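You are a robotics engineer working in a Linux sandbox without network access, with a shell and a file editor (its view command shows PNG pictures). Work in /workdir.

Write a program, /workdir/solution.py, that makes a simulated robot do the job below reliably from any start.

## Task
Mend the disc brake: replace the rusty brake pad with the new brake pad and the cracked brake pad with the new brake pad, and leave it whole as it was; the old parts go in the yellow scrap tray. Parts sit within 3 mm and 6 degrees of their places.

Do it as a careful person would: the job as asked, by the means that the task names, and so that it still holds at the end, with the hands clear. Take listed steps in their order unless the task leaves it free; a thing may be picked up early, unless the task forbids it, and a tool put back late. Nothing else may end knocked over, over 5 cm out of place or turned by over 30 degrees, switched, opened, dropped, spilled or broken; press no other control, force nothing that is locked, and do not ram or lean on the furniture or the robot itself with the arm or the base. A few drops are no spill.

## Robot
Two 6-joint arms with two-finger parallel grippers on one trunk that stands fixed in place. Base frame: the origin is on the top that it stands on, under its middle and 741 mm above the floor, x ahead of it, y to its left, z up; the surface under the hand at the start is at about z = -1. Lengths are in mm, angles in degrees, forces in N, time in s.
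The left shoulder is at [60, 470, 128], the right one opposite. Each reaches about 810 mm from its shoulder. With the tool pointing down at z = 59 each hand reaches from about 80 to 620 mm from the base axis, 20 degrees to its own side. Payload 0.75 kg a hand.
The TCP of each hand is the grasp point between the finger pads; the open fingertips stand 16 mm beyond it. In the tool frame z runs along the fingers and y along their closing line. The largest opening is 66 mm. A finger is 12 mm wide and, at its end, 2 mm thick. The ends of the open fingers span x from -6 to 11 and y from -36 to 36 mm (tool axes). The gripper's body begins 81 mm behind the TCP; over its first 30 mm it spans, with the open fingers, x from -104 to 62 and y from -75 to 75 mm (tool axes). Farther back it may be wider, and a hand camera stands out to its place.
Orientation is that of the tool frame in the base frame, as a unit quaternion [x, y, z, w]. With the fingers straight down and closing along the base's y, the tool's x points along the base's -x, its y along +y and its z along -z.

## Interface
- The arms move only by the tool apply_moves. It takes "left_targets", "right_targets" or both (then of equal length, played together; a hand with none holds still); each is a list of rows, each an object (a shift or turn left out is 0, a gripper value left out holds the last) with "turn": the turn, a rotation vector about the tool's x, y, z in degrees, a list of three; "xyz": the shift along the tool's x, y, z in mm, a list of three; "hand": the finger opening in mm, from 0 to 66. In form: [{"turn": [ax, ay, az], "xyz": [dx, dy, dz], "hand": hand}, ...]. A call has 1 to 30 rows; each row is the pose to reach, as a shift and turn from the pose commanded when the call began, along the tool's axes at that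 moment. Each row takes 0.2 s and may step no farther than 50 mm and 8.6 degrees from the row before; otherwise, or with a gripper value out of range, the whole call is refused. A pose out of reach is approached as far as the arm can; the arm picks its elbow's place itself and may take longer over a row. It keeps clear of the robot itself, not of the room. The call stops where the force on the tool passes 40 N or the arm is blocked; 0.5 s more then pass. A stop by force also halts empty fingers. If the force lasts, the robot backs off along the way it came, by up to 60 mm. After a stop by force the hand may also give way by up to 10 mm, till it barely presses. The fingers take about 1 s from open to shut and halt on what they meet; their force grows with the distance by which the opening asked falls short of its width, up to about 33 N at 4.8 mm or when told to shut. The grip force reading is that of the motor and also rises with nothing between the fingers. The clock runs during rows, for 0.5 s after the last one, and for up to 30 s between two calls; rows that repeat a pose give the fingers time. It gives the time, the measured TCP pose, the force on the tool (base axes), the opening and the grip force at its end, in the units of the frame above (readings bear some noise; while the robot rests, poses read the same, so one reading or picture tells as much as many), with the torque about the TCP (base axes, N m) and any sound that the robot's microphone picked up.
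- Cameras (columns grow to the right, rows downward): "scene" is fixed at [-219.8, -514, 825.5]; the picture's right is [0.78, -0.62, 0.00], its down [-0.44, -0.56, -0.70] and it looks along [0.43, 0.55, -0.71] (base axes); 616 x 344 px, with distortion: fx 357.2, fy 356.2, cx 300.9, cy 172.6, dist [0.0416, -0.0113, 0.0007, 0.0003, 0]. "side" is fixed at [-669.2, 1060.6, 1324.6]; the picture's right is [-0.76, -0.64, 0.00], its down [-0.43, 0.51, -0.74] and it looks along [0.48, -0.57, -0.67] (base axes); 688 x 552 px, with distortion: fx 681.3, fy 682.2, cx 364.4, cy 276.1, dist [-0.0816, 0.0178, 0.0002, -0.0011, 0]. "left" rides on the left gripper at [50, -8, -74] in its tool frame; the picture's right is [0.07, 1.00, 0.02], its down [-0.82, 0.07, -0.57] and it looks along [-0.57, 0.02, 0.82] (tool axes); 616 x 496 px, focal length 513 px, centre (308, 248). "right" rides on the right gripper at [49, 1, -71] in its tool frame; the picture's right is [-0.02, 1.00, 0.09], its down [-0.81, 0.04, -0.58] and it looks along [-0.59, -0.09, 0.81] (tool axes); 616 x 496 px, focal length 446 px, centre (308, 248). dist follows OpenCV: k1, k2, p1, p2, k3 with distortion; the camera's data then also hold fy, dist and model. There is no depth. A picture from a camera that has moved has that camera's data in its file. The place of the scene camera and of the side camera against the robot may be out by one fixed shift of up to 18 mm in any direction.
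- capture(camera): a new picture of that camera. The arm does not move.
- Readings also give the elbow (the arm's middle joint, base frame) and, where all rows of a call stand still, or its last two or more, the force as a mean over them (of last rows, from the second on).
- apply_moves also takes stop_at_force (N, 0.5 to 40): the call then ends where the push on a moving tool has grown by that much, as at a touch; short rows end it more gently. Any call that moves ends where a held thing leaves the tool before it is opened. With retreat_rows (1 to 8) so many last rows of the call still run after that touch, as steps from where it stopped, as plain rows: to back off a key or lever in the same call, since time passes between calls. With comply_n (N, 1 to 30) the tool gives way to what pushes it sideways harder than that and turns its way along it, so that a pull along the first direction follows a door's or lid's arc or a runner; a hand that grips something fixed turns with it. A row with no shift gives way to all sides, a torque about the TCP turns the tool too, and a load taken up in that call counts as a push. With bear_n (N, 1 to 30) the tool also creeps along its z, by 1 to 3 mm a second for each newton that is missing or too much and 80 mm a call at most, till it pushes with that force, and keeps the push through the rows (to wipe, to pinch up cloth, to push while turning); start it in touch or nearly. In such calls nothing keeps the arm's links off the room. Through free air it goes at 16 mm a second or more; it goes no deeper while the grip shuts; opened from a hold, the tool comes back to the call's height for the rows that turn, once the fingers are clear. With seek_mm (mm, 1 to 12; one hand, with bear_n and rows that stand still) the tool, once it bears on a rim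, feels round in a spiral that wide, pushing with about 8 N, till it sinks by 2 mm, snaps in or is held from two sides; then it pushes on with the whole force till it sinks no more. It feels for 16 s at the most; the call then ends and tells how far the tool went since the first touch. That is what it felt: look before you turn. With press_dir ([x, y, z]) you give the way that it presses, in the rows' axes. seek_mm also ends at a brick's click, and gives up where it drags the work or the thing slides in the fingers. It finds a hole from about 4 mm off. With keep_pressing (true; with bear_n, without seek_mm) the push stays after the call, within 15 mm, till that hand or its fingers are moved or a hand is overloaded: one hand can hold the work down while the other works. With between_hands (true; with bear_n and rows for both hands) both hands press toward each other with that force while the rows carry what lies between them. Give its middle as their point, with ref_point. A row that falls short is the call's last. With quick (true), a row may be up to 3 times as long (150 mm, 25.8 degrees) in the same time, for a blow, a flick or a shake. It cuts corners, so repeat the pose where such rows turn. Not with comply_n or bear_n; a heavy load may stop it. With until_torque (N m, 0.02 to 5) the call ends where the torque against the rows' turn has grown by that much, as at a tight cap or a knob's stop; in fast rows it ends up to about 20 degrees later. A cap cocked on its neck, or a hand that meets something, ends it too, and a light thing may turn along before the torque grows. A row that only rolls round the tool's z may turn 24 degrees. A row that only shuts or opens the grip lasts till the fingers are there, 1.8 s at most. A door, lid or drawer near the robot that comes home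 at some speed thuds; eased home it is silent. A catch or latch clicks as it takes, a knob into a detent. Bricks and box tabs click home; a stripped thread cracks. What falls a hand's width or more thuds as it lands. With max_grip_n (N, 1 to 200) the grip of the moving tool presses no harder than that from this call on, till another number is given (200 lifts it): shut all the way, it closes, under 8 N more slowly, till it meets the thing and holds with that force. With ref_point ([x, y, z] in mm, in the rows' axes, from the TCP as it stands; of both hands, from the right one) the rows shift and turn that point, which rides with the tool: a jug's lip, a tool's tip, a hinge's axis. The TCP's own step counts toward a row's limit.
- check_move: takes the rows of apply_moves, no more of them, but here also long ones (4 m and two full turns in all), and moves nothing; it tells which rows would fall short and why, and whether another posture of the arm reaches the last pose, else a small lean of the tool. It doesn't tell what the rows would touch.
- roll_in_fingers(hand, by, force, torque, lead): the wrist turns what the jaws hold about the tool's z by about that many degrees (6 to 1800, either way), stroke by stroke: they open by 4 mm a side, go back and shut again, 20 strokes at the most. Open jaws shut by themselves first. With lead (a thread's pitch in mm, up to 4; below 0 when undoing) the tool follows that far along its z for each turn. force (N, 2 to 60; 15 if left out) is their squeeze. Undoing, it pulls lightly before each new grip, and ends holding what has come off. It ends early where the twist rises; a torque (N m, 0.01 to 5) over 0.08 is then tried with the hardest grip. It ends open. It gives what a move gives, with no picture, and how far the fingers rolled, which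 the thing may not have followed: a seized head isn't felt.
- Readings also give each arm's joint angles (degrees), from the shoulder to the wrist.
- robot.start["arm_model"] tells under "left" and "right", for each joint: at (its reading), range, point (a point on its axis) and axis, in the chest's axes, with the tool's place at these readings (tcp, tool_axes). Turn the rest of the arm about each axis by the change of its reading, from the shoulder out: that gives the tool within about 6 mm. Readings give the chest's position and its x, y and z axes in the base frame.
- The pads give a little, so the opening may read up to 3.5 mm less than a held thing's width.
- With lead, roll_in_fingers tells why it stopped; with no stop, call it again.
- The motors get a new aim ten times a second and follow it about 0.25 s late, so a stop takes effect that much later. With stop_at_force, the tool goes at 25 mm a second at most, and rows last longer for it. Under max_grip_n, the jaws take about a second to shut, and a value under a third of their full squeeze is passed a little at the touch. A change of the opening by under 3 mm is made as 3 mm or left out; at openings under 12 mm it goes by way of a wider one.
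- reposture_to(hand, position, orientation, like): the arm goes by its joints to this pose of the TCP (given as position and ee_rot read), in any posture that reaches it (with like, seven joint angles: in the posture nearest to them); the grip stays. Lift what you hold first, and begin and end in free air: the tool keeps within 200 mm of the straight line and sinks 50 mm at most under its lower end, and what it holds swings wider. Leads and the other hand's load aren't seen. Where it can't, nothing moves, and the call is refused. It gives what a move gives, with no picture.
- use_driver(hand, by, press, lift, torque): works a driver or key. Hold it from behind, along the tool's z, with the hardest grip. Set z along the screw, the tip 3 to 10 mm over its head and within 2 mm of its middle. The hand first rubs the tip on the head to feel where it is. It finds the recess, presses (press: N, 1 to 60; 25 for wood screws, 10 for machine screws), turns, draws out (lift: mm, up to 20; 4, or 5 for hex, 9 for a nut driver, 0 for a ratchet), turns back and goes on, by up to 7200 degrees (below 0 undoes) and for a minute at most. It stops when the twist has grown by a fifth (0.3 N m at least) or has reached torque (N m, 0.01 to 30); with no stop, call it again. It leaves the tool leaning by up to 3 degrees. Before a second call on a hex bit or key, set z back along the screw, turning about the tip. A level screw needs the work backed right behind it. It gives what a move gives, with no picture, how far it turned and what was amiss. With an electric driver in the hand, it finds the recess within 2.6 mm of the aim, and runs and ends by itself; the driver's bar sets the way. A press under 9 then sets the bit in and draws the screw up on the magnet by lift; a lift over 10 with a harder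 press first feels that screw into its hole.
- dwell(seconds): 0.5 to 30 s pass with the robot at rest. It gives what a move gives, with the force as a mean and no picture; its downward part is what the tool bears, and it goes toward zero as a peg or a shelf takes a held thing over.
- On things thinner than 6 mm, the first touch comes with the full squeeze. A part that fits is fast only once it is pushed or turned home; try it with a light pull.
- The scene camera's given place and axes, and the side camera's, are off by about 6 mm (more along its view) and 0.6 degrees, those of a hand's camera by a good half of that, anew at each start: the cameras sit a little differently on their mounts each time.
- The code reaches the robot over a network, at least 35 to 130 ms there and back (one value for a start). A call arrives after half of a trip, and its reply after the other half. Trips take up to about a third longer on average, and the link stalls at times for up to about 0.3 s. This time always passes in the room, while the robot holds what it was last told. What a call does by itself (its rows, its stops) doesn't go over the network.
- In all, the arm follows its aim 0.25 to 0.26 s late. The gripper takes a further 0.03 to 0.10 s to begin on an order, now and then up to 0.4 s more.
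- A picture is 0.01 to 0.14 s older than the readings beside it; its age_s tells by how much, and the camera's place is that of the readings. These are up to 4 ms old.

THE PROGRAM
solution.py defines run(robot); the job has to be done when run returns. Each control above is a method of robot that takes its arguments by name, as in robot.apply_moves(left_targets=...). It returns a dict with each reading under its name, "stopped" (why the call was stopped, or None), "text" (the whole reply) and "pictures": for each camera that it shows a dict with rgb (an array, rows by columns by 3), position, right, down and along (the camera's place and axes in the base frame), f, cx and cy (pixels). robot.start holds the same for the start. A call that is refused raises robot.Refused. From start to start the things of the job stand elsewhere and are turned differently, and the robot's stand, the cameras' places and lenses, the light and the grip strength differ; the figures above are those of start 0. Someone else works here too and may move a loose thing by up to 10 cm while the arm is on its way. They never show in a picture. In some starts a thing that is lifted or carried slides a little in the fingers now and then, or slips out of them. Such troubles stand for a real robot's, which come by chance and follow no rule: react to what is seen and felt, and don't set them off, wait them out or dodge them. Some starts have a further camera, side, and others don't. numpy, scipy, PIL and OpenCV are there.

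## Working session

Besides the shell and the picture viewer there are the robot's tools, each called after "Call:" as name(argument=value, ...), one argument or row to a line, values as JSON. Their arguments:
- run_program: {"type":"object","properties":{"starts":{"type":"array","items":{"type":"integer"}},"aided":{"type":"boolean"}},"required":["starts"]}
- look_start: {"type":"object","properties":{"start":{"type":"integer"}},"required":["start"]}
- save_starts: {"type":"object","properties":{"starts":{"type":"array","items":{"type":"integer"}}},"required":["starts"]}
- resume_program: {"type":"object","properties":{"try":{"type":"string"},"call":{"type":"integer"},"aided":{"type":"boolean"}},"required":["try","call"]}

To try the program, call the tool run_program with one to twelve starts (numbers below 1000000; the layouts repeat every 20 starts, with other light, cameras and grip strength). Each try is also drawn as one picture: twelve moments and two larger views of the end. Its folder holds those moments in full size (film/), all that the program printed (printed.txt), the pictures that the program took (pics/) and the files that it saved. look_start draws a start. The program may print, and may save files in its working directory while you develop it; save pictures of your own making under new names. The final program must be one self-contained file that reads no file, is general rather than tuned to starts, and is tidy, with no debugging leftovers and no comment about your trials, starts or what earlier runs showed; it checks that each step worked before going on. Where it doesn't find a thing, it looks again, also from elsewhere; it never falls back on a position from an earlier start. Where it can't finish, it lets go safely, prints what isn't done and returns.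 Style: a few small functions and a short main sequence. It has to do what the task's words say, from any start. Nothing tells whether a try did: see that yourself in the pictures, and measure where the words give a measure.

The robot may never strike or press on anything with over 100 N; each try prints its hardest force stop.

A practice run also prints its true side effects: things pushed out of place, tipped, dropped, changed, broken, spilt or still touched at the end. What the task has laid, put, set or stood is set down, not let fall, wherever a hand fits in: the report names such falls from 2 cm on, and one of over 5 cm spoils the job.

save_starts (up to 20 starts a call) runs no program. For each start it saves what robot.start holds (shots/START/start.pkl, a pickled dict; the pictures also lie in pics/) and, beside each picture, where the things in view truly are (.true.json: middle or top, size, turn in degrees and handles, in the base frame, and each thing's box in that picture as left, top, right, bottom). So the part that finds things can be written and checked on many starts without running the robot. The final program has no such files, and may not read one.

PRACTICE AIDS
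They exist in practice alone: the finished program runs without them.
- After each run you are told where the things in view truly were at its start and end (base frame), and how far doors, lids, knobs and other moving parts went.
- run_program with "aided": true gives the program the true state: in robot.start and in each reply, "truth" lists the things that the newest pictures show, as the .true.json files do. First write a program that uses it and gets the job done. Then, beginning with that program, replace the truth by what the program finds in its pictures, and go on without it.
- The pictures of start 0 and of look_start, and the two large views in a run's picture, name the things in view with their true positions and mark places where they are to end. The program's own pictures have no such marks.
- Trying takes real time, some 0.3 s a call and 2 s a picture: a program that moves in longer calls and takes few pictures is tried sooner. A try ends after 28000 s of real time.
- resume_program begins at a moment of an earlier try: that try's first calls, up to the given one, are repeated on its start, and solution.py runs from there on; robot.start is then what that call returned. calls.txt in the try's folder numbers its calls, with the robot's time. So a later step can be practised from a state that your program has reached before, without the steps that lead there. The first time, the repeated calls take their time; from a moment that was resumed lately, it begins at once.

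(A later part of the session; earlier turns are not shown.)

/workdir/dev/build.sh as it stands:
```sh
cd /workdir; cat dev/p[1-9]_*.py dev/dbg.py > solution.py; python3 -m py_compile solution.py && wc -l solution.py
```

```bash
cd /workdir; ls; ls dev; wc -l dev/p*.py; bash dev/build.sh; cat dev/p1_geom.py dev/p4_arm.py
```

```text
__pycache__
dev
old
pics
runs
shots
solution.py
start0
ba0.py
base0.py
brief.sh
build.sh
calls.py
caps.py
dbg.py
ed.py
fits.py
inject.py
last.sh
lead.py
log.sh
mont.py
p1_geom.py
p2_shapes.py
p3_vision.py
p4_arm.py
p5_find.py
p6_hand.py
p7_job.py
show.py
t1.py
t10.py
t11.py
t2.py
t3.py
t4.py
t5.py
t6.py
t7.py
t8.py
t9.py
util.py
x1.py
x2.py
x3.py
zoom.py
   65 dev/p1_geom.py
  128 dev/p2_shapes.py
  179 dev/p3_vision.py
  179 dev/p4_arm.py
   53 dev/p5_find.py
  138 dev/p6_hand.py
  381 dev/p7_job.py
 1123 total
1162 solution.py
"""Mends a disc brake: cover off, pin out, old pads to the tray, new pads in, pin in, cover on.

Poses are 4 x 4 matrices, lengths mm, angles degrees. The brake's frame has its origin in the middle
of the caliper's top, x along the pin from head to tip, and z up.
"""
import functools
import time

import cv2
import numpy as np
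from scipy.optimize import least_squares
from scipy.spatial import ConvexHull
from scipy.spatial.transform import Rotation

inv, norm = np.linalg.inv, np.linalg.norm


# ---------------------------------------------------------------- poses

def pose(shift=(0, 0, 0), turn=(0, 0, 0)):
    T = np.eye(4)
    T[:3, :3] = cv2.Rodrigues(np.radians(np.array(turn, float)))[0]
    T[:3, 3] = shift
    return T


def at(x=0, y=0, z=0):
    return pose((x, y, z))


def rot(x=0, y=0, z=0):
    return pose(turn=(x, y, z))


def six(T):
    """Shift and rotation vector of a pose."""
    return np.r_[T[:3, 3], Rotation.from_matrix(T[:3, :3]).as_rotvec(degrees=True)]


def unsix(v):
    return pose(v[:3], v[3:])


def apply(T, points):
    return np.asarray(points, float) @ T[:3, :3].T + T[:3, 3]


def unit(v):
    return v / np.maximum(norm(v, axis=-1, keepdims=True), 1e-9)


def middle(T):
    return T[:3, 3]


def bearing(v):
    return np.degrees(np.arctan2(v[1], v[0]))


def gap(A, B):
    """The distance and the angle between two poses."""
    step = six(inv(A) @ B)
    return norm(step[:3]), norm(step[3:])


# ---------------------------------------------------------------- the arms

DOWN, UP = rot(y=180), np.array([0, 0, 1.0])
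OPEN = 66.0
UPPER_ARM, FOREARM, HAND = (59.55, 300.0), 300.0, 199.8
JOINT_RANGE = np.array([(-170, 170), (-98, 66), (30, 172), (-170, 170), (12, 122), (-170, 170)])
STIFFNESS = np.array([1.3, 4.2, 3.9, 1.2, 1.3, 0.3])  # N m per degree
STICK = np.array([0.05, 0.05, 0.07, 0.12, 0.1, 0.25])  # smaller errors of a joint are left alone
SLACK = np.array([3.5, 3.5, 3.5, 6, 6, 8])  # so much lead with no force to match: the robot has dropped the command


class Trouble(Exception):
    """A step did not work out."""


def aim(x, y, z, heading, tilt):
    """A pose of the tool whose fingers point down, tilted toward a heading, with the camera behind them."""
    return at(x, y, z) @ rot(z=heading) @ rot(y=-tilt) @ DOWN


class Arm:
    """Moves one soft arm. Joint angles are as read; offsets and trim turn them into true poses of the tool."""

    def __init__(self, robot, side):
        self.robot, self.side = robot, side
        self.shoulder = np.add(robot.start["arm_model"][side]["point"][1], np.round(robot.start["chest position"]))
        self.offsets, self.trim, self.snapped = np.zeros(6), at(), False
        self.lag = np.outer((-1, 1), (0.3, 0.6, 0.5, 0.2, 0.25, 0.3))  # the command's lead, going back and forth
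        self.command = self.read(robot.start)

    def read(self, reply):
        T = at(*reply[self.side + "_position"])
        T[:3, :3] = Rotation.from_quat(reply[self.side + "_ee_rot"]).as_matrix()
        self.q, self.opening = self.inverse(T), reply[self.side + "_grip_width"]
        self.force, self.snapped = np.array(reply[self.side + "_force"]), self.snapped or "snap" in str(reply.get("heard"))
        return T

    def forward(self, q):
        return (at(*self.shoulder) @ rot(z=q[0]) @ rot(y=q[1]) @ pose((UPPER_ARM[0], 0, UPPER_ARM[1]), (0, q[2], 0))
                @ pose((0, 0, FOREARM), (0, 0, q[3])) @ rot(y=q[4]) @ pose((0, 0, HAND), (0, 0, q[5])))

    def inverse(self, T):
        x, y, z = apply(T, (0, 0, -HAND)) - self.shoulder
        a, b, crook = norm(UPPER_ARM), FOREARM, np.arctan2(*UPPER_ARM)
        d = np.clip(norm((x, y, z)), 10, a + b - 1e-6)
        lift = np.arctan2(np.hypot(x, y), z) - np.arccos((d * d + a * a - b * b) / (2 * a * d)) - crook
        q = np.degrees([np.arctan2(y, x), lift, np.arccos((d * d - a * a - b * b) / (2 * a * b)) + crook])
        R = inv(rot(z=q[0]) @ rot(y=q[1] + q[2])) @ T
        wrist = np.arctan2([R[1, 2], np.hypot(R[0, 2], R[1, 2]), R[2, 1]], [R[0, 2], R[2, 2], -R[2, 0]])
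        return np.r_[q, np.degrees(wrist)]

    def tool(self, q):
        return self.forward(q + self.offsets) @ self.trim

    def joints(self, T):
        return self.inverse(T @ inv(self.trim)) - self.offsets

    @property
    def pose(self):
        return self.tool(self.q)

    def room(self, *poses):
        """The least that any joint has left to its limit at these poses."""
        q = np.array([self.joints(T) for T in poses])
        return min((q - JOINT_RANGE[:, 0]).min(), (JOINT_RANGE[:, 1] - q).min())

    def wind_up(self, q, force):
        """How far the joints' commands must lead for the tool to push with this force."""
        levers = np.array([middle(self.tool(q + 0.1 * e) - self.tool(q)) for e in np.eye(6)]) / np.radians(0.1) / 1000
        return levers @ force / STIFFNESS

    def send(self, path, hand=None):
        """Commands a path of joint angles; False if the robot stopped early."""
        poses = [self.command]
        for q in path:
            last, step = poses[-1], six(inv(poses[-1]) @ self.forward(q))
            n = int(max(norm(step[:3]) / 45, norm(step[3:]) / 8)) + 1
            poses += [last @ unsix(step * k / n) for k in range(1, n + 1)]
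        for first in range(1, len(poses), 20):
            chunk = poses[first:first + 20]
            steps = [six(inv(self.command) @ T).tolist() for T in chunk]
            rows = [{"xyz": s[:3], "turn": s[3:], **({} if hand is None else {"hand": float(hand)})} for s in steps]
            reply = self.robot.apply_moves(**{self.side + "_targets": rows})
            reached = self.read(reply)
            slack = (self.inverse(chunk[-1]) - self.q + self.wind_up(self.q, self.force) + 180) % 360 - 180
            if reply["stopped"] or (abs(slack) > SLACK).any():
                print('  !! slack', self.robot.n, slack) #D
                self.command = reached
                return False
            self.command = chunk[-1]
        return True

    def near(self, T):
        """Joint angles within their ranges that put the tool at the place of a pose, turned as much like it as can be."""
        outward = unit(np.cross(T[:3, 2], middle(T) - self.shoulder))
        leaning = (self.joints(pose(middle(T), outward * angle) @ at(*-middle(T)) @ T) for angle in range(0, 90, 2))
        q = next((q for q in leaning if q[2] > JOINT_RANGE[2, 0] and q[4] < JOINT_RANGE[4, 1]), None)
        if q is None:
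            raise Trouble(f"the {self.side} arm does not reach")
        for _ in range(6):
            free, q = q, np.clip(q, *(JOINT_RANGE + (-3, 3)).T)
            if (q == free).all():
                break
            q = q + (self.joints(at(*middle(T - self.tool(q))) @ self.tool(q)) - q + 180) % 360 - 180
        return np.clip(q, *(JOINT_RANGE + (-3, 3)).T)

    def glide(self, goal, pace=30.0, via=(), force=None, hand=None, urge=0.0):
        """Goes to a pose along straight lines, with each joint's command led against its friction and a force."""
        points = np.array([middle(self.pose), *via, middle(goal)])
        marks = np.cumsum(np.r_[0, norm(np.diff(points, axis=0), axis=1)])
        start, turn = self.q, self.near(goal) - self.q
        n = int(max(marks[-1] / pace, abs(turn).max() / 7)) + 1
        path = []
        for t in np.arange(1, n + 1) / n:
            T = self.tool(start + turn * t)
            T[:3, 3] = [np.interp(t * marks[-1], marks, c) for c in points.T]
            path.append(self.near(T))
        way, commands = np.zeros(6), []
        for before, q in zip([start, *path], path):
            way = np.clip(way + (q - before) / STICK, -1, 1)
            lead = self.lag.mean(0) + way ** 3 * (np.ptp(self.lag, axis=0) / 2 + urge)
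            commands.append(q + lead + (0 if force is None else self.wind_up(q, force)))
        went = self.send(commands, hand)
        if went and force is None:
            for j in np.flatnonzero((abs(way) == 1) & ((n > 1) | (way * (self.q - start) > 0.1))):
                miss = np.clip((commands[-1] - self.q)[j] - self.lag[int(way[j] > 0), j], -0.6, 0.6)
                self.lag[:, j] += miss * np.array((0.2, 0.45) if way[j] > 0 else (0.45, 0.2))
            self.lag = np.sort(self.lag, axis=0)
        return went

    def go(self, goal, within=0.7, pace=30.0, via=(), hand=None, point=(0, 0, 0), loose=(0, 0, 0)):
        """Goes through free air as near to a pose as it can, and corrects until a point of the tool is there.

        An error along the direction loose counts less.
        """
        if self.room(goal) < -3: print('  !! beyond range', self.joints(goal)) #D
        goal, urge, loose = self.tool(self.near(goal)), np.zeros(6), np.array(loose)
        for k in range(12):
            before = self.joints(goal) - self.q
            if not self.glide(goal, pace, () if k else via, hand=hand, urge=urge):
                raise Trouble(f"the {self.side} arm was stopped")
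            stuck = (abs(before) > STICK) & ((self.joints(goal) - self.q) * np.sign(before) > 0.6 * abs(before))
            urge = np.where(stuck, np.minimum(urge + 0.07, 0.4), 0)
            off = apply(self.pose, point) - apply(goal, point)
            if max(norm(off - 0.6 * loose * (off @ loose)), 0.9 * gap(goal, self.pose)[1]) < within * (1 + 0.06 * k):
                break
        else: print('  !! go left', off, gap(goal, self.pose)[1]) #D

    def travel(self, goal, height=0.0, within=6.0, hand=None):
        """Goes to a pose by rising, crossing at no less than a height, and sinking."""
        height = max(height, self.pose[2, 3], goal[2, 3])
        self.go(goal, within, 35, [(*T[:2, 3], height) for T in (self.pose, goal)], hand)

    def rest(self, hand=None, rows=1):
        """Stays where it is, with no strain on the joints."""
        self.send([self.q + self.lag.mean(0)] * rows, hand)

    def fingers(self, opening):
        self.rest(opening, 5)

    def shove(self, way, length, most, step=5.0, start=None):
        """Goes along a line against what resists it, with no more force than most, or until it snaps in; returns how far it got."""
        start = self.pose if start is None else start
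        reach = done = middle(self.pose - start) @ way
        stalls, self.snapped = 0, False
        while done < length - 1 and stalls < 2 and not self.snapped:
            give = middle(self.tool(self.q + self.wind_up(self.q, way)) - self.pose) @ way
            ahead = min(done + step, length)
            reach = min(max(reach, done) + step, ahead + most * give)
            force = max(reach - ahead, 0) / give
            self.glide(at(*way * ahead) @ start, step / 2 + 0.1, force=way * force)
            gain = middle(self.pose - start) @ way - done
            done += gain
            stalls += force > most - 0.01 and gain < 0.5
            print('   shove', self.robot.n, round(force, 1), round(done, 1), middle(self.pose - start) - way * done, six(self.pose @ inv(start))[3:], self.force, self.opening) #D
        self.rest()
        return done
```

```bash
cd /workdir; cat dev/p6_hand.py
```

```text
# ---------------------------------------------------------------- hands and parts

PINCH = at(-3.6, 0, -12)  # from the middle of the fingertips to the tool's frame
POCKET = Shape([box(70, 70, (-20, 27))], step=100)  # a rack may hide so much of a standing pad
GRIPPER = Shape([box(25, 75, (-111, -81)), box((-104, 62), 20, (-111, -81)), box((40, 68), 25, (-81, -66)),
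                 box(35, 35, (-220, -111))], step=10)
TRUNK = Shape([apply(rot(y=-90), rod((-20, 55, 120), (66, 66, 45), sides=10)),
               apply(rot(y=-108), rod((60, 600), 40, z=-10, sides=10))], step=100)


class Hand(Arm):
    """An arm with its camera, whose place on the gripper is measured from the fingers' outline."""

    def __init__(self, robot, side):
        super().__init__(robot, side)
        view = View(robot.start["pictures"][side])
        fit = Fit([view], [(finger_shapes(self.opening)[0], at())], self.pose, (2, 2, 4, 0.25, 0.25, 0.25), view.pose).search()
        self.bracket, self.camera = inv(self.pose) @ view.pose, inv(fit.pose) @ view.pose
        self.load = self.held = self.width = None  # the part in hand, its pose in the tool's frame, its width

    def view(self):
        time.sleep(0.3)
        view = View(self.robot.capture(camera=self.side)["pictures"][self.side])
        self.q = self.inverse(view.pose @ inv(self.bracket))
        return self.mounted(view)

    def mounted(self, view):
        view.pose, view.screens = self.pose @ self.camera, self.screens()
        return view

    def screens(self):
        """The fingers and what they hold, as (shape, pose)."""
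        return [(finger_shapes(self.opening)[1], self.pose)] + ([(self.load.shape, self.pose @ self.held)] if self.load else [])

    def heading(self, point):
        """The easy way to face a point: outward from the shoulder, but across if the point is near it."""
        way = (point - self.shoulder)[:2]
        return bearing(way) - np.sign(self.shoulder[1]) * np.interp(norm(way), (220, 360), (65, 0))

    def nearest(self, point):
        """The point at the same height that is nearest to one, of those that the camera can well be held over."""
        way = np.maximum(point - self.shoulder, (30, -999, -999)) * (1, 1, 0)
        return np.r_[self.shoulder[:2], point[2]] + unit(way) * np.clip(norm(way), 210, 600)

    def look(self, point, distance, dip, heading=None, roll=0.0, height=0.0):
        """Goes to view a point from a heading and dip, or from as near to that dip as the arm can."""
        heading = self.heading(point) if heading is None else heading
        lens = rot(z=roll) @ at(z=-distance) @ rot(y=25) @ at(*-middle(self.camera))
        poses = [aim(*point, heading, 90 - dip + change) @ lens for change in sorted(range(-20, 50, 4), key=abs)]
        self.travel(max(poses, key=lambda T: min(self.room(T), 2)), height, 12, None if self.load else OPEN)
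        return self.view()

    def retire(self):
        """Goes up and to its own side, out of the other hand's way."""
        side = np.sign(self.shoulder[1])
        self.travel(aim(*self.shoulder + (160, -190 * side, 200), -50 * side, 10), within=25)

    def send(self, path, hand=None):
        went = super().send(path, hand)
        if self.load and self.opening < self.width - 3.5:
            raise Trouble(f"the {self.unload().name} left the fingers")
        return went

    def unload(self):
        part, self.load = self.load, None
        if part:
            part.pose = self.pose @ self.held
        return part

    def let_go(self, wider=20):
        """Opens the fingers and draws them back."""
        self.unload()
        self.fingers(min(self.opening + wider, OPEN))
        self.go(at(z=15) @ self.pose @ at(z=-35), 8, 12)


class Part:
    """A part of the brake at a scale. Its frame is the brake's while it sits in a seat that is not turned.

    Each kind tells: way and depth, how it comes out of its seat; tight, over how much of that depth it resists;
    crisp, the least share of its edges that show; tinted, how many of its solids have its colour;
    patch and size, where these are; rests, how it can lie;
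    pinches, where the fingertips take it, as (point, turn, width, opening); draws, the same in its seat; tugs, the same
    to loosen it first; pushes, where they press it home; rolls, turns about the pin's axis that leave it the same;
    mouth and angles, where its way in is watched, and from which headings and dips.
    """

    way, tinted, draws, tugs, pushes, rolls = UP, 1, [], [], [], [0]
    mouth, angles = (0, 0, 25), [(-100, 18), (-48, 18)]

    def __init__(self, name, colour, scale, turn=0):
        self.name, self.colour, self.seat = name, colour, rot(z=turn)
        self.shape, self.depth = self.model(scale), self.depth * scale
        self.grips, self.seat_grips, self.first_grips = (
            [(at(*np.multiply(point, scale)) @ way @ PINCH, width * scale, opening) for point, way, width, opening in pinches]
            for pinches in (self.pinches, self.draws or self.pinches, self.tugs))
        self.twins = [at(z=9.5 * scale) @ rot(x=roll) @ at(z=-9.5 * scale) for roll in self.rolls]
        self.presses = [(at(*np.multiply(point, scale)) @ way @ PINCH, opening) for point, way, opening in self.pushes]
        self.pose, self.seated = None, False

    def centre(self, T=None):
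        return apply(self.pose if T is None else T, (self.shape.corners.min(0) + self.shape.corners.max(0)) / 2)

    def lying(self, point, turn):
        """Its pose when it rests on a point, turned so."""
        return at(*(point - np.r_[self.centre(turn)[:2], apply(turn, self.shape.corners)[:, 2].min()])) @ turn


def lean(heading, tilt):
    return aim(0, 0, 0, heading, tilt)


class Cover(Part):
    model, depth, tight, patch, size, crisp = staticmethod(cover_shape), 55, 7, (0, 0, 17), 62, 0.75
    rests = [at(), rot(x=90), rot(x=180), rot(y=-90)]
    pinches = [((0, 0, 26), lean(heading, tilt), 47.2, OPEN) for tilt in (25, 45, -45) for heading in (90, -90)]
    pinches += [((0, 0, 14), lean(heading, tilt), 47.2, OPEN) for tilt in (135, -135) for heading in (90, -90)]
    pinches += [((15, 27 * k, 16.5), lean(180 + 45 * k, 90) @ rot(z=roll), 33, 52) for k in (-1, 1) for roll in (90, -90)]
    pushes = [((0, 0, 37), lean(heading, 0), 46) for heading in (0, 180)]


class Pin(Part):
    model, depth, tight, patch, size, crisp = staticmethod(pin_shape), 73.5, 50, (-52, 0, 9.5), 17, 0.52
    way, rests, rolls = np.array([-1.0, 0, 0]), [rot(y=3) @ rot(x=-30)], [0, 15, -15, 30, -30]
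    mouth, angles = (-65, 0, 35), [(-100, 52), (-100, 14)]
    pinches = [((-52, 1.5, 6.9), rot(x=30) @ lean(heading, tilt), 16.2, 36) for tilt in (0, 30, -30) for heading in (0, 180)]
    draws = [((-35, 1.2, 7.4), rot(x=30) @ lean(0, 0), 7.2, 24)]
    tugs = [((-52, 0, 16), lean(90, 0), 17, 22), pinches[0]]
    pushes = [((-64.5, 2 * k, 6), rot(x=25 * k) @ lean(0, 17), 4) for k in (1, -1)]


class Pad(Part):
    model, depth, tight, patch, size, crisp, tinted = staticmethod(pad_shape), 40.5, 4, (-17.5, 0, 0), 45, 0.55, 2
    rests = [at(), rot(y=90), rot(y=-90)]
    pinches = [((-17.5, 0, 41), lean(heading, tilt), 4.5, 26) for tilt in (25, 35, 45) for heading in (90, -90)]
    pinches += [((-17.5, 0, 45), lean(heading, tilt) @ at(z=-4), 21.4, 40) for tilt in (55, -55) for heading in (0, 180)]
```

```bash
cd /workdir; cat dev/p7_job.py
```

```text
# ---------------------------------------------------------------- the job

HARD = -12  # poses with less ease are not tried


class Job:
    def __init__(self, robot):
        self.robot, self.left, self.right = robot, Hand(robot, "left"), Hand(robot, "right")
        self.tray, self.spot, self.attempt = None, None, 0
        self.build(at(), 1.0)

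    def build(self, brake, s):
        """Sets up the whole brake at a pose and scale."""
        self.brake, self.scale, self.table, self.caliper = brake, s, brake[2, 3] - 136 * s, caliper_shape(s)
        self.cover, self.pin = Cover("pad cover", DARK, s), Pin("pad pin", BRASS, s)
        self.old = [Pad("rusty pad", RUST, s), Pad("cracked pad", GREY, s, 180)]
        self.new = [Pad("new rear pad", BLUE, s, 180), Pad("new front pad", BLUE, s)]
        for part in (self.cover, self.pin, *self.old):
            part.pose, part.seated = brake @ part.seat, True

    def other(self, hand):
        return self.left if hand is self.right else self.right

    def assembly(self, but=None):
        """The caliper and what sits in it, as (shape, pose)."""
        parts = (self.cover, self.pin, *self.old, *self.new)
        return [(self.caliper, self.brake)] + [(p.shape, p.pose) for p in parts if p.seated and p is not but]

    def spots(self, colour, height, width):
        """Where the fixed cameras show a colour."""
        views = [View(self.robot.capture(camera=name)["pictures"][name]) for name in ("scene", "side") if name in self.robot.start["pictures"]]
        return [points.mean(0) for view in views for points in blobs(view, colour, height, width)]

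    def find_brake(self):
        for spot in [*self.spots(RED, 105, 100)[:2], *[np.array([260, y, 105]) for y in (-30, -130, 70)]]:
            view = self.right.look(spot, 290, 50)
            for points in blobs(view, RED, 115, 100)[:2]:
                guesses = [at(*points.mean(0)[:2], 132) @ rot(z=yaw) for yaw in range(-42, 43, 12)]
                fit = max((Fit([view], self.assembly(), guess, (12, 12, 12, 3, 3, 4)).search(4, 1) for guess in guesses), key=lambda f: f.score)
                if fit.share > 0.55 and fit.count > 400:
                    return fit.pose
        raise Trouble("the brake was not found")

    def survey(self):
        """Looks at the brake from several sides, and solves for its pose and size and for each arm's errors."""
        self.left.retire()
        rough, hands, sights = self.find_brake(), (self.right, self.left), []
        rough = at(*middle(rough)) @ rot(z=bearing(rough[:, 0]))
        for k, hand in enumerate(hands):
            guess = rough
            for distance, dip, swing, roll in ((270, 40, 0, 0), (200, 35, 25, 0), (210, 60, 0, 75), (210, 60, 0, -75), (200, 25, -25, 0)):
                view = hand.look(middle(rough), distance, dip, hand.heading(middle(rough)) + swing, roll)
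                fit = Fit([view], self.assembly(), guess, (9, 9, 9, 3, 3, 3), hand.pose).search(14, 5)
                if fit.share > 0.55 and fit.count > 400:
                    sights.append((k, hand.q, inv(fit.pose) @ view.pose))
                    guess = fit.pose
            hand.retire()
        if np.bincount([k for k, *_ in sights], minlength=2).min() < 3:
            raise Trouble("the brake was not seen well enough")
        spread = np.r_[np.tile((1.2, 1.2, 1.2, 3, 3, 3, 0.7, 0.7, 0.7, 0.3, 0.3, 0.3), 2), 30, 30, 30, 10, 0.04]

        def misses(x):
            v = x * spread
            for hand, errors in zip(hands, v[:24].reshape(2, 12)):
                hand.offsets, hand.trim = errors[:6], unsix(errors[6:])
            brake = rough @ pose(v[24:27], (0, 0, v[27]))
            steps = [six(inv(brake @ at(*middle(C) * v[28]) @ C) @ hands[k].tool(q) @ hands[k].camera) for k, q, C in sights]
            return np.r_[(np.array(steps) / (0.7, 0.7, 0.7, 0.15, 0.15, 0.15)).ravel(), x]

        x = least_squares(misses, np.zeros(29), loss="soft_l1", f_scale=2).x
        r = misses(x)
        v = x * spread
        print('survey', v, 'rms', np.sqrt((r[:-29].reshape(-1, 6) ** 2).mean(1))) #D
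        self.build(rough @ pose(v[24:27], (0, 0, v[27])), 1 + v[28])
        print('brake', six(self.brake), 's %.4f' % self.scale, 'table', self.table) #D

    def anchor(self, hand, view, screens=()):
        """Corrects a hand's pose, and its view's, by the brake in that view."""
        fit = Fit([view], self.assembly(), at(), (1.5, 1.5, 1.5, 0.4, 0.4, 0.4), hand.pose, screens).refine(widths=(7, 5, 3, 2, 1.2, 0.8))
        if fit.share > 0.45 and fit.count > 150:
            hand.trim = hand.trim @ inv(hand.pose) @ inv(fit.pose) @ hand.pose
        tell('anchor', fit) #D
        return hand.mounted(view)

    def free_spot(self):
        """A place on the bench, near the right arm, with nothing round it."""
        centre = np.r_[self.right.shoulder[:2] + (350, 70), self.table]
        view = self.right.look(centre, 420, 75, height=self.table + 280)
        edges = norm(np.gradient(cv2.GaussianBlur(view.smooth, (0, 0), 1.5), axis=(0, 1)), axis=(0, 3)) > 2.5
        edges[[0, -1]] = edges[:, [0, -1]] = True
        clutter = view.cast(np.argwhere(edges)[::7, ::-1], self.table)
        grid = centre + np.array([(x, y, 0) for x in range(-120, 46, 15) for y in range(-120, 151, 15)])
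        return max(grid, key=lambda point: min(norm(clutter - point, axis=1).min(), 120) - 0.1 * norm(point - centre))

    def find_tray(self):
        """The pose of the tray's floor."""
        hand, likely = self.left, self.spots(YELLOW, 25, 165)[:2] if self.tray is None else [middle(self.tray)]
        for spot in [*likely, *[np.array([x, 250, 25]) for x in (250, 130, 350)]]:
            for _ in range(3):
                away = rot(z=hand.heading(spot))[:3, 0]
                shifts = (-60, 10, 80) if hand.load else (0,)  # shut fingers leave only a strip of the view
                views = [hand.look(spot + shift * away, 420, 72, height=self.table + 300) for shift in shifts]
                found = [points for view in views for points in blobs(view, YELLOW, self.table + 32, 130)]
                if not found:
                    break
                rim = np.vstack([points for points in found if norm(points.mean(0) - max(found, key=len).mean(0)) < 160])
                centre, size, yaw = cv2.minAreaRect(rim[:, :2].astype(np.float32))
                print('tray', np.array(centre), np.array(size), round(yaw)) #D
                if norm(spot[:2] - centre) < 25 and min(size) > 110:
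                    self.tray = at(*centre, self.table + 4) @ rot(z=(yaw + 45) % 90 - 45)
                    return self.tray
                spot = np.r_[centre, spot[2]]
        raise Trouble("the scrap tray was not found")

    def recognise(self, view, part, points, reach):
        """The pose of a loose part within reach of some points; None if it is not there."""
        weights = 0.3 + 0.7 * np.float32(cv2.dilate(coloured(view, part.colour), np.ones((15, 15), np.uint8))[::3, ::3] > 0)
        fits = []
        for rest in part.rests:
            height = apply(part.lying(UP * (self.table + 1), rest), part.patch)[2]
            for place in view.cast(view.project(points), height):
                screens, matches = [(self.caliper, self.brake @ at(z=-5))], []
                screens += [(POCKET, at(*place[:2], self.table))] if height > self.table + 38.5 else []
                for yaw in range(0, 360, 15):
                    guess = at(*place) @ rot(z=yaw) @ rest @ inv(at(*part.patch))
                    fit = Fit([view], [(part.shape, at())], guess, (reach / 2.5, reach / 2.5, 2, 3, 3, 6), screens=screens)
                    matches += [(*match, fit) for match in fit.slide(np.zeros(6), 3, weights)]
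                fits += [fit.refine(change) for _, change, fit in sorted(matches, key=lambda m: -m[0])[:4]]
        merits = [merit(fit, part, part.crisp) * (1 if part.pose is None else 1 - gap(fit.pose, part.pose)[1] / 2000) for fit in fits]
        if fits: fit = fits[np.argmax(merits)] if any(merits) else max(fits, key=lambda f: f.score); tell('recognise', fit, part.name, round(max(merits)), part.centre(fit.pose), fit.pose[2, :3]) #D
        return fits[np.argmax(merits)].pose if any(merits) else None

    def find(self, hand, part):
        """Looks for a loose part where it was last, and then round about."""
        last = (hand.shoulder + middle(self.brake)) / 2 + (70, 0, 0) if part.pose is None else part.centre()
        for k, step in enumerate([(0, 0), (0, 0), (-170, 0), (0, -170), (170, 0), (0, 170)]):
            spot = hand.nearest(np.r_[last[:2] + step, self.table + 20])
            view = hand.look(spot, 410 if k else 300, 72 if k else 66, height=self.table + 230)
            patches = [points.mean(0) for points in blobs(view, part.colour, spot[2], part.size, self.assembly())]
            likely = sorted((p for p in patches if norm(p - spot) < 220), key=lambda p: norm(p - spot))[:3] + [spot]
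            for points, reach in ((np.array(likely), 40), (spot + np.mgrid[-110:111:110, -110:111:110, :1].reshape(3, -1).T, 75)):
                found = self.recognise(view, part, points, reach)
                if found is not None:
                    part.pose = found
                    return
        raise Trouble(f"the {part.name} was not found")

    def side_views(self, part):
        """Two views of a part's way into the brake, from the left hand's camera."""
        eye, yaw, mouth = self.left, bearing(self.brake[:, 0]), apply(self.brake, part.mouth)
        return [self.anchor(eye, eye.look(mouth, 240, dip, yaw + heading), self.right.screens()) for heading, dip in part.angles]

    def sight(self, part):
        """Measures how a part sits in the right hand; returns by how much that differs from what was thought."""
        hand, views = self.right, self.side_views(part)
        guess, screens = hand.pose @ hand.held, [hand.screens()[0], *self.assembly()]
        for spread, tries in (((3, 2, 3, 1.5, 4, 1.5), 12), ((6, 3, 6, 3, 20, 3), 40)):
            fit = Fit(views, [(part.shape, at())], guess, spread, hand.pose @ inv(PINCH), screens).search(tries, 6)
            if merit(fit, part):
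                hand.held = inv(hand.pose) @ fit.pose
                print('  sight', six(inv(self.brake) @ fit.pose @ inv(part.seat)), '%.2f %.2f' % (fit.share, fit.fill)) #D
                return norm(apply(fit.pose, part.shape.corners) - apply(guess, part.shape.corners), axis=1).max()
        raise Trouble(f"the {part.name} is not seen in the hand")

    def inspect(self, part):
        """Looks whether a part is in the line of its seat; returns whether it is home."""
        part.seated = False
        views, spread = self.side_views(part), np.r_[1.5 + 3 * abs(part.way), 2, 2, 2]
        fits = [Fit(views, [(part.shape, at())], self.out(part, d), spread, screens=self.assembly()).search(2, 1) for d in np.arange(0, part.depth, 12)]
        fit = max(fits, key=lambda f: merit(f, part))
        tell('inspect', fit, part.name, six(inv(self.brake) @ fit.pose @ inv(part.seat))) #D
        if merit(fit, part):
            part.seated, part.pose = True, fit.pose
        seat = self.out(part, 0)
        return part.seated and norm(part.centre() - part.centre(seat)) < 2 and gap(part.pose, seat)[1] < 5

    def out(self, part, distance):
        """The pose of a part that far out of its seat."""
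        return self.brake @ at(*part.way * distance) @ part.seat

    def ease(self, hand, part, T, opening):
        """How well a hand can come down to a pose: its joints' room up to 5 degrees, less for what it would touch."""
        room, body = min(hand.room(T, at(z=60) @ T), 5), apply(T, GRIPPER.points)
        if room < HARD:
            return room
        swept = np.vstack([np.r_[body, apply(T, finger_shapes(opening)[1].corners)] + UP * z for z in (0, 40, 80)])
        touches = sum(np.count_nonzero(shape.holds(apply(inv(X), swept))) for shape, X in [(TRUNK, at()), *self.assembly(part)])
        return room - 2 * max(self.table + 4 - body[:, 2].min(), 0) - 3 * touches

    def eases(self, hand, part, poses, grips):
        """The ease of each grip (columns) of a part at each of some poses (rows)."""
        return np.array([[self.ease(hand, part, T @ grip, opening) for grip, _, opening in grips] for T in poses])

    def next_goals(self, hand, part, goals):
        """The goals of a loose part or, if no one grip gets it there, poses on the bench that bring it nearer."""
        here = self.eases(hand, part, part.pose @ np.array(part.twins), part.grips).max(0)
        there = self.eases(hand, part, goals, part.grips).max(0)
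        if np.minimum(here, there).max() > min(here.max() - 5, -2) or hand is self.left:
            return goals
        spot = self.free_spot()
        poses = np.array([part.lying(spot, rot(z=yaw) @ rest) for rest in part.rests for yaw in range(0, 360, 30)])
        eases = self.eases(hand, part, poses, part.grips)
        for _ in range(3):
            good = np.minimum(eases, there).max(1) > min(there.max() - 3, 0)
            there = eases[good].max(0, initial=HARD)
            if np.minimum(here, there).max() > here.max() - 5:
                return poses[good]
        return goals

    def grasp(self, hand, part, grips, goals):
        """Takes hold of a part with the grip that best suits where it is and one of its goals."""
        poses = [part.pose] if part.seated else part.pose @ np.array(part.twins)
        rates = np.minimum(self.eases(hand, part, poses, grips), self.eases(hand, part, goals, grips).max(0))
        if rates.max() < HARD:
            raise Trouble(f"the {part.name} is out of reach")
        rank = np.add.outer(range(len(poses)), np.roll(range(len(grips)), self.attempt * part.seated))
        twin, choice = np.unravel_index(np.argmax(rates - 0.8 * rank), rates.shape)
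        part.pose, (grip, width, opening) = poses[twin], grips[choice]
        hand.travel(at(z=35) @ part.pose @ grip, self.table + 220, 2, opening)
        if not part.seated:
            fit = Fit([hand.view()], [(part.shape, at())], part.pose, (3, 3, 0.3, 1, 1, 2)).search(4, 2)
            print('  close', merit(fit, part), fit.fill) #D
            if fit.share < part.crisp - 0.18:
                raise Trouble(f"the {part.name} has moved")
            part.pose = fit.pose
        goal = part.pose @ grip
        hand.go(at(z=7) @ goal, 0.9, 12, [middle(goal) + 30 * UP], loose=UP)
        hand.shove(-UP, 7, 2, 4, at(z=7) @ goal)
        hand.fingers(0)
        print('grasp', part.name, twin, choice, round(rates.max()), 'off', six(inv(goal) @ hand.pose), 'opening', hand.opening, round(width, 1)) #D
        if not -3.3 < hand.opening - width < 1.8:
            raise Trouble(f"the {part.name} was missed")
        hand.load, hand.width, hand.held = part, width, at(*middle(inv(hand.pose) @ goal) * (1, 0, 1)) @ inv(grip)

    def draw(self, hand, part, grips, distance, goals):
        """Draws a part that far out of its seat."""
        way = self.brake[:3, :3] @ part.way
        rest = distance - middle(part.pose - self.out(part, 0)) @ way
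        self.grasp(hand, part, grips, goals)
        if hand.shove(way, rest + distance / 5, 30) < rest:
            raise Trouble(f"the {part.name} does not come out")

    def unseat(self, hand, part, goals):
        self.anchor(hand, hand.look(apply(self.brake, (0, 0, 20)), 190, 45, height=self.table + 230))
        if part.tugs and gap(part.pose, self.out(part, 0))[0] < 11:
            self.draw(hand, part, part.first_grips, 13, [part.pose])
            hand.let_go(10)
        self.draw(hand, part, part.seat_grips, part.depth, goals)
        part.seated = False

    def fetch(self, hand, part, goals):
        """Takes a part up, out of its seat or from where it lies, in a grip that suits one of its goals."""
        self.other(hand).retire()
        for _ in range(5):
            if hand.load:
                return
            aims = goals
            if part.seated:
                self.unseat(hand, part, goals)
            else:
                self.find(hand, part)
                aims = self.next_goals(hand, part, goals)
                self.grasp(hand, part, part.grips, aims)
            hand.go(at(z=30) @ hand.pose, 8, 10)
            if aims is not goals:
                self.put(hand, aims)
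        raise Trouble(f"the {part.name} does not lie right")

    def put(self, hand, goals, wider=20):
        """Sets the part in hand down, by touch, at the easiest of some poses."""
        goal = max((goal @ inv(hand.held) for goal in goals), key=lambda T: self.ease(hand, hand.load, T, OPEN) - 0.01 * abs(hand.joints(T)[3::2]).sum())
        hand.travel(at(z=70) @ goal, self.table + 200)
        hand.go(at(z=12) @ goal, 2)
        hand.shove(-UP, 22, 2)
        hand.let_go(wider)

    def park(self, hand, part):
        """Takes a part off the brake and sets it on the bench."""
        if not hand.load:
            self.spot = self.free_spot()
        goals = [part.lying(self.spot, rot(z=yaw) @ part.rests[0]) for yaw in range(0, 360, 30)]
        if part.seated or hand.load:
            self.fetch(hand, part, goals)
            self.put(hand, goals)

    def scrap(self, hand, part):
        """Takes an old pad out and lays it in its half of the tray."""
        def goals(tray):
            side = 1 if part is self.old[0] else -1
            return [part.lying(apply(tray, (34 * side, -14 * k, 0)), rot(z=bearing(tray[:, 0]) + 90 * k) @ rot(y=slant) @ rot(z=face))
                    for k in (1, -1) for slant in (90, 45) for face in (0, 180)]

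        self.fetch(hand, part, goals(self.find_tray() if self.tray is None else self.tray))
        self.put(hand, goals(self.find_tray()), 45)
        tray = self.find_tray()
        self.find(hand, part)
        if abs(apply(inv(tray), part.centre())).max() > 65:
            raise Trouble(f"the {part.name} is not in the tray")

    def insert(self, hand, part):
        """Lines the part in hand up with its seat and slides it in as far as it goes lightly."""
        way = self.brake[:3, :3] @ part.way
        nose = part.centre(at()) - part.way * np.ptp(part.shape.corners @ part.way) / 2
        hand.travel(self.out(part, part.depth + 25) @ inv(hand.held), within=3)
        self.sight(part)
        for attempt in range(8):
            hand.go(self.out(part, part.depth + 6) @ inv(hand.held), 1, 10, point=apply(hand.held, nose), loose=way)
            if self.sight(part) > 3 + attempt:
                continue
            hand.go(self.out(part, part.depth + 4) @ inv(hand.held), 0.5, 10, point=apply(hand.held, nose), loose=way)
            line = self.out(part, part.depth) @ inv(hand.held)
            aside = [k * axis for axis in self.brake[:3, :3].T[part.way == 0] for k in (3, -3)]
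            entered = any(hand.shove(-way, 10, 3, 4, at(*shift) @ line) > 6 for shift in [(0, 0, 0), *aside])
            if entered and hand.shove(-way, part.depth + 4, 8, 5, line) > part.depth - part.tight:
                self.sight(part)
                off = middle(inv(self.out(part, 0)) @ hand.pose @ hand.held @ at(*nose)) - nose
                if norm(np.cross(off, part.way)) < 5:
                    part.seated = True
                    return hand.let_go()
            hand.shove(way, 5, 20, 5, line)
        raise Trouble(f"the {part.name} does not go in")

    def press(self, hand, part):
        """Pushes a part home with the fingertips."""
        way = self.brake[:3, :3] @ part.way
        rest = middle(part.pose - self.out(part, 0)) @ way + 8
        start, opening = max(((self.out(part, rest) @ touch, width) for touch, width in part.presses), key=lambda p: hand.room(p[0]))
        self.other(hand).retire()
        hand.travel(at(z=30) @ start, self.table + 220, hand=opening)
        hand.go(start, 1, 10, loose=way)
        hand.shove(-way, rest + 5, 26, start=start)
        hand.go(at(*way * 15) @ hand.pose, 8, 8)
        hand.retire()

    def install(self, hand, part):
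        """Puts a part into its seat."""
        self.fetch(hand, part, [self.out(part, 0)])
        self.insert(hand, part)
        hand.retire()
        if (hand.snapped or not part.presses) and self.inspect(part):
            return
        for pusher in (self.right, self.left, self.right):
            if part.seated and part.presses:
                self.press(pusher, part)
                if self.inspect(part):
                    return
        raise Trouble(f"the {part.name} is not home")

    def persist(self, step, hand, part):
        """Does a step, and begins it again from where things are if it goes wrong."""
        for self.attempt in range(6):
            try:
                if self.attempt:
                    self.take_stock(hand, part)
                return step(hand, part)
            except Trouble as trouble:
                print(f"Setback: {trouble}.")
                print('  at call', self.robot.n) #D
        raise Trouble(f"gave up on the {part.name}")

    def take_stock(self, hand, part):
        """After a setback, frees the hand unless it carries the part, and looks whether that is in its seat."""
        self.other(hand).retire()
        if part.seated or not hand.load:
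            hand.let_go()
            hand.retire()
            self.inspect(part)


def main(robot):
    job = Job(robot)
    job.survey()
    for part in (job.cover, job.pin):
        job.persist(job.park, job.right, part)
    for part in job.old:
        job.persist(job.scrap, job.left, part)
    for part in (*job.new, job.pin, job.cover):
        job.persist(job.install, job.right, part)
    job.left.retire()
```

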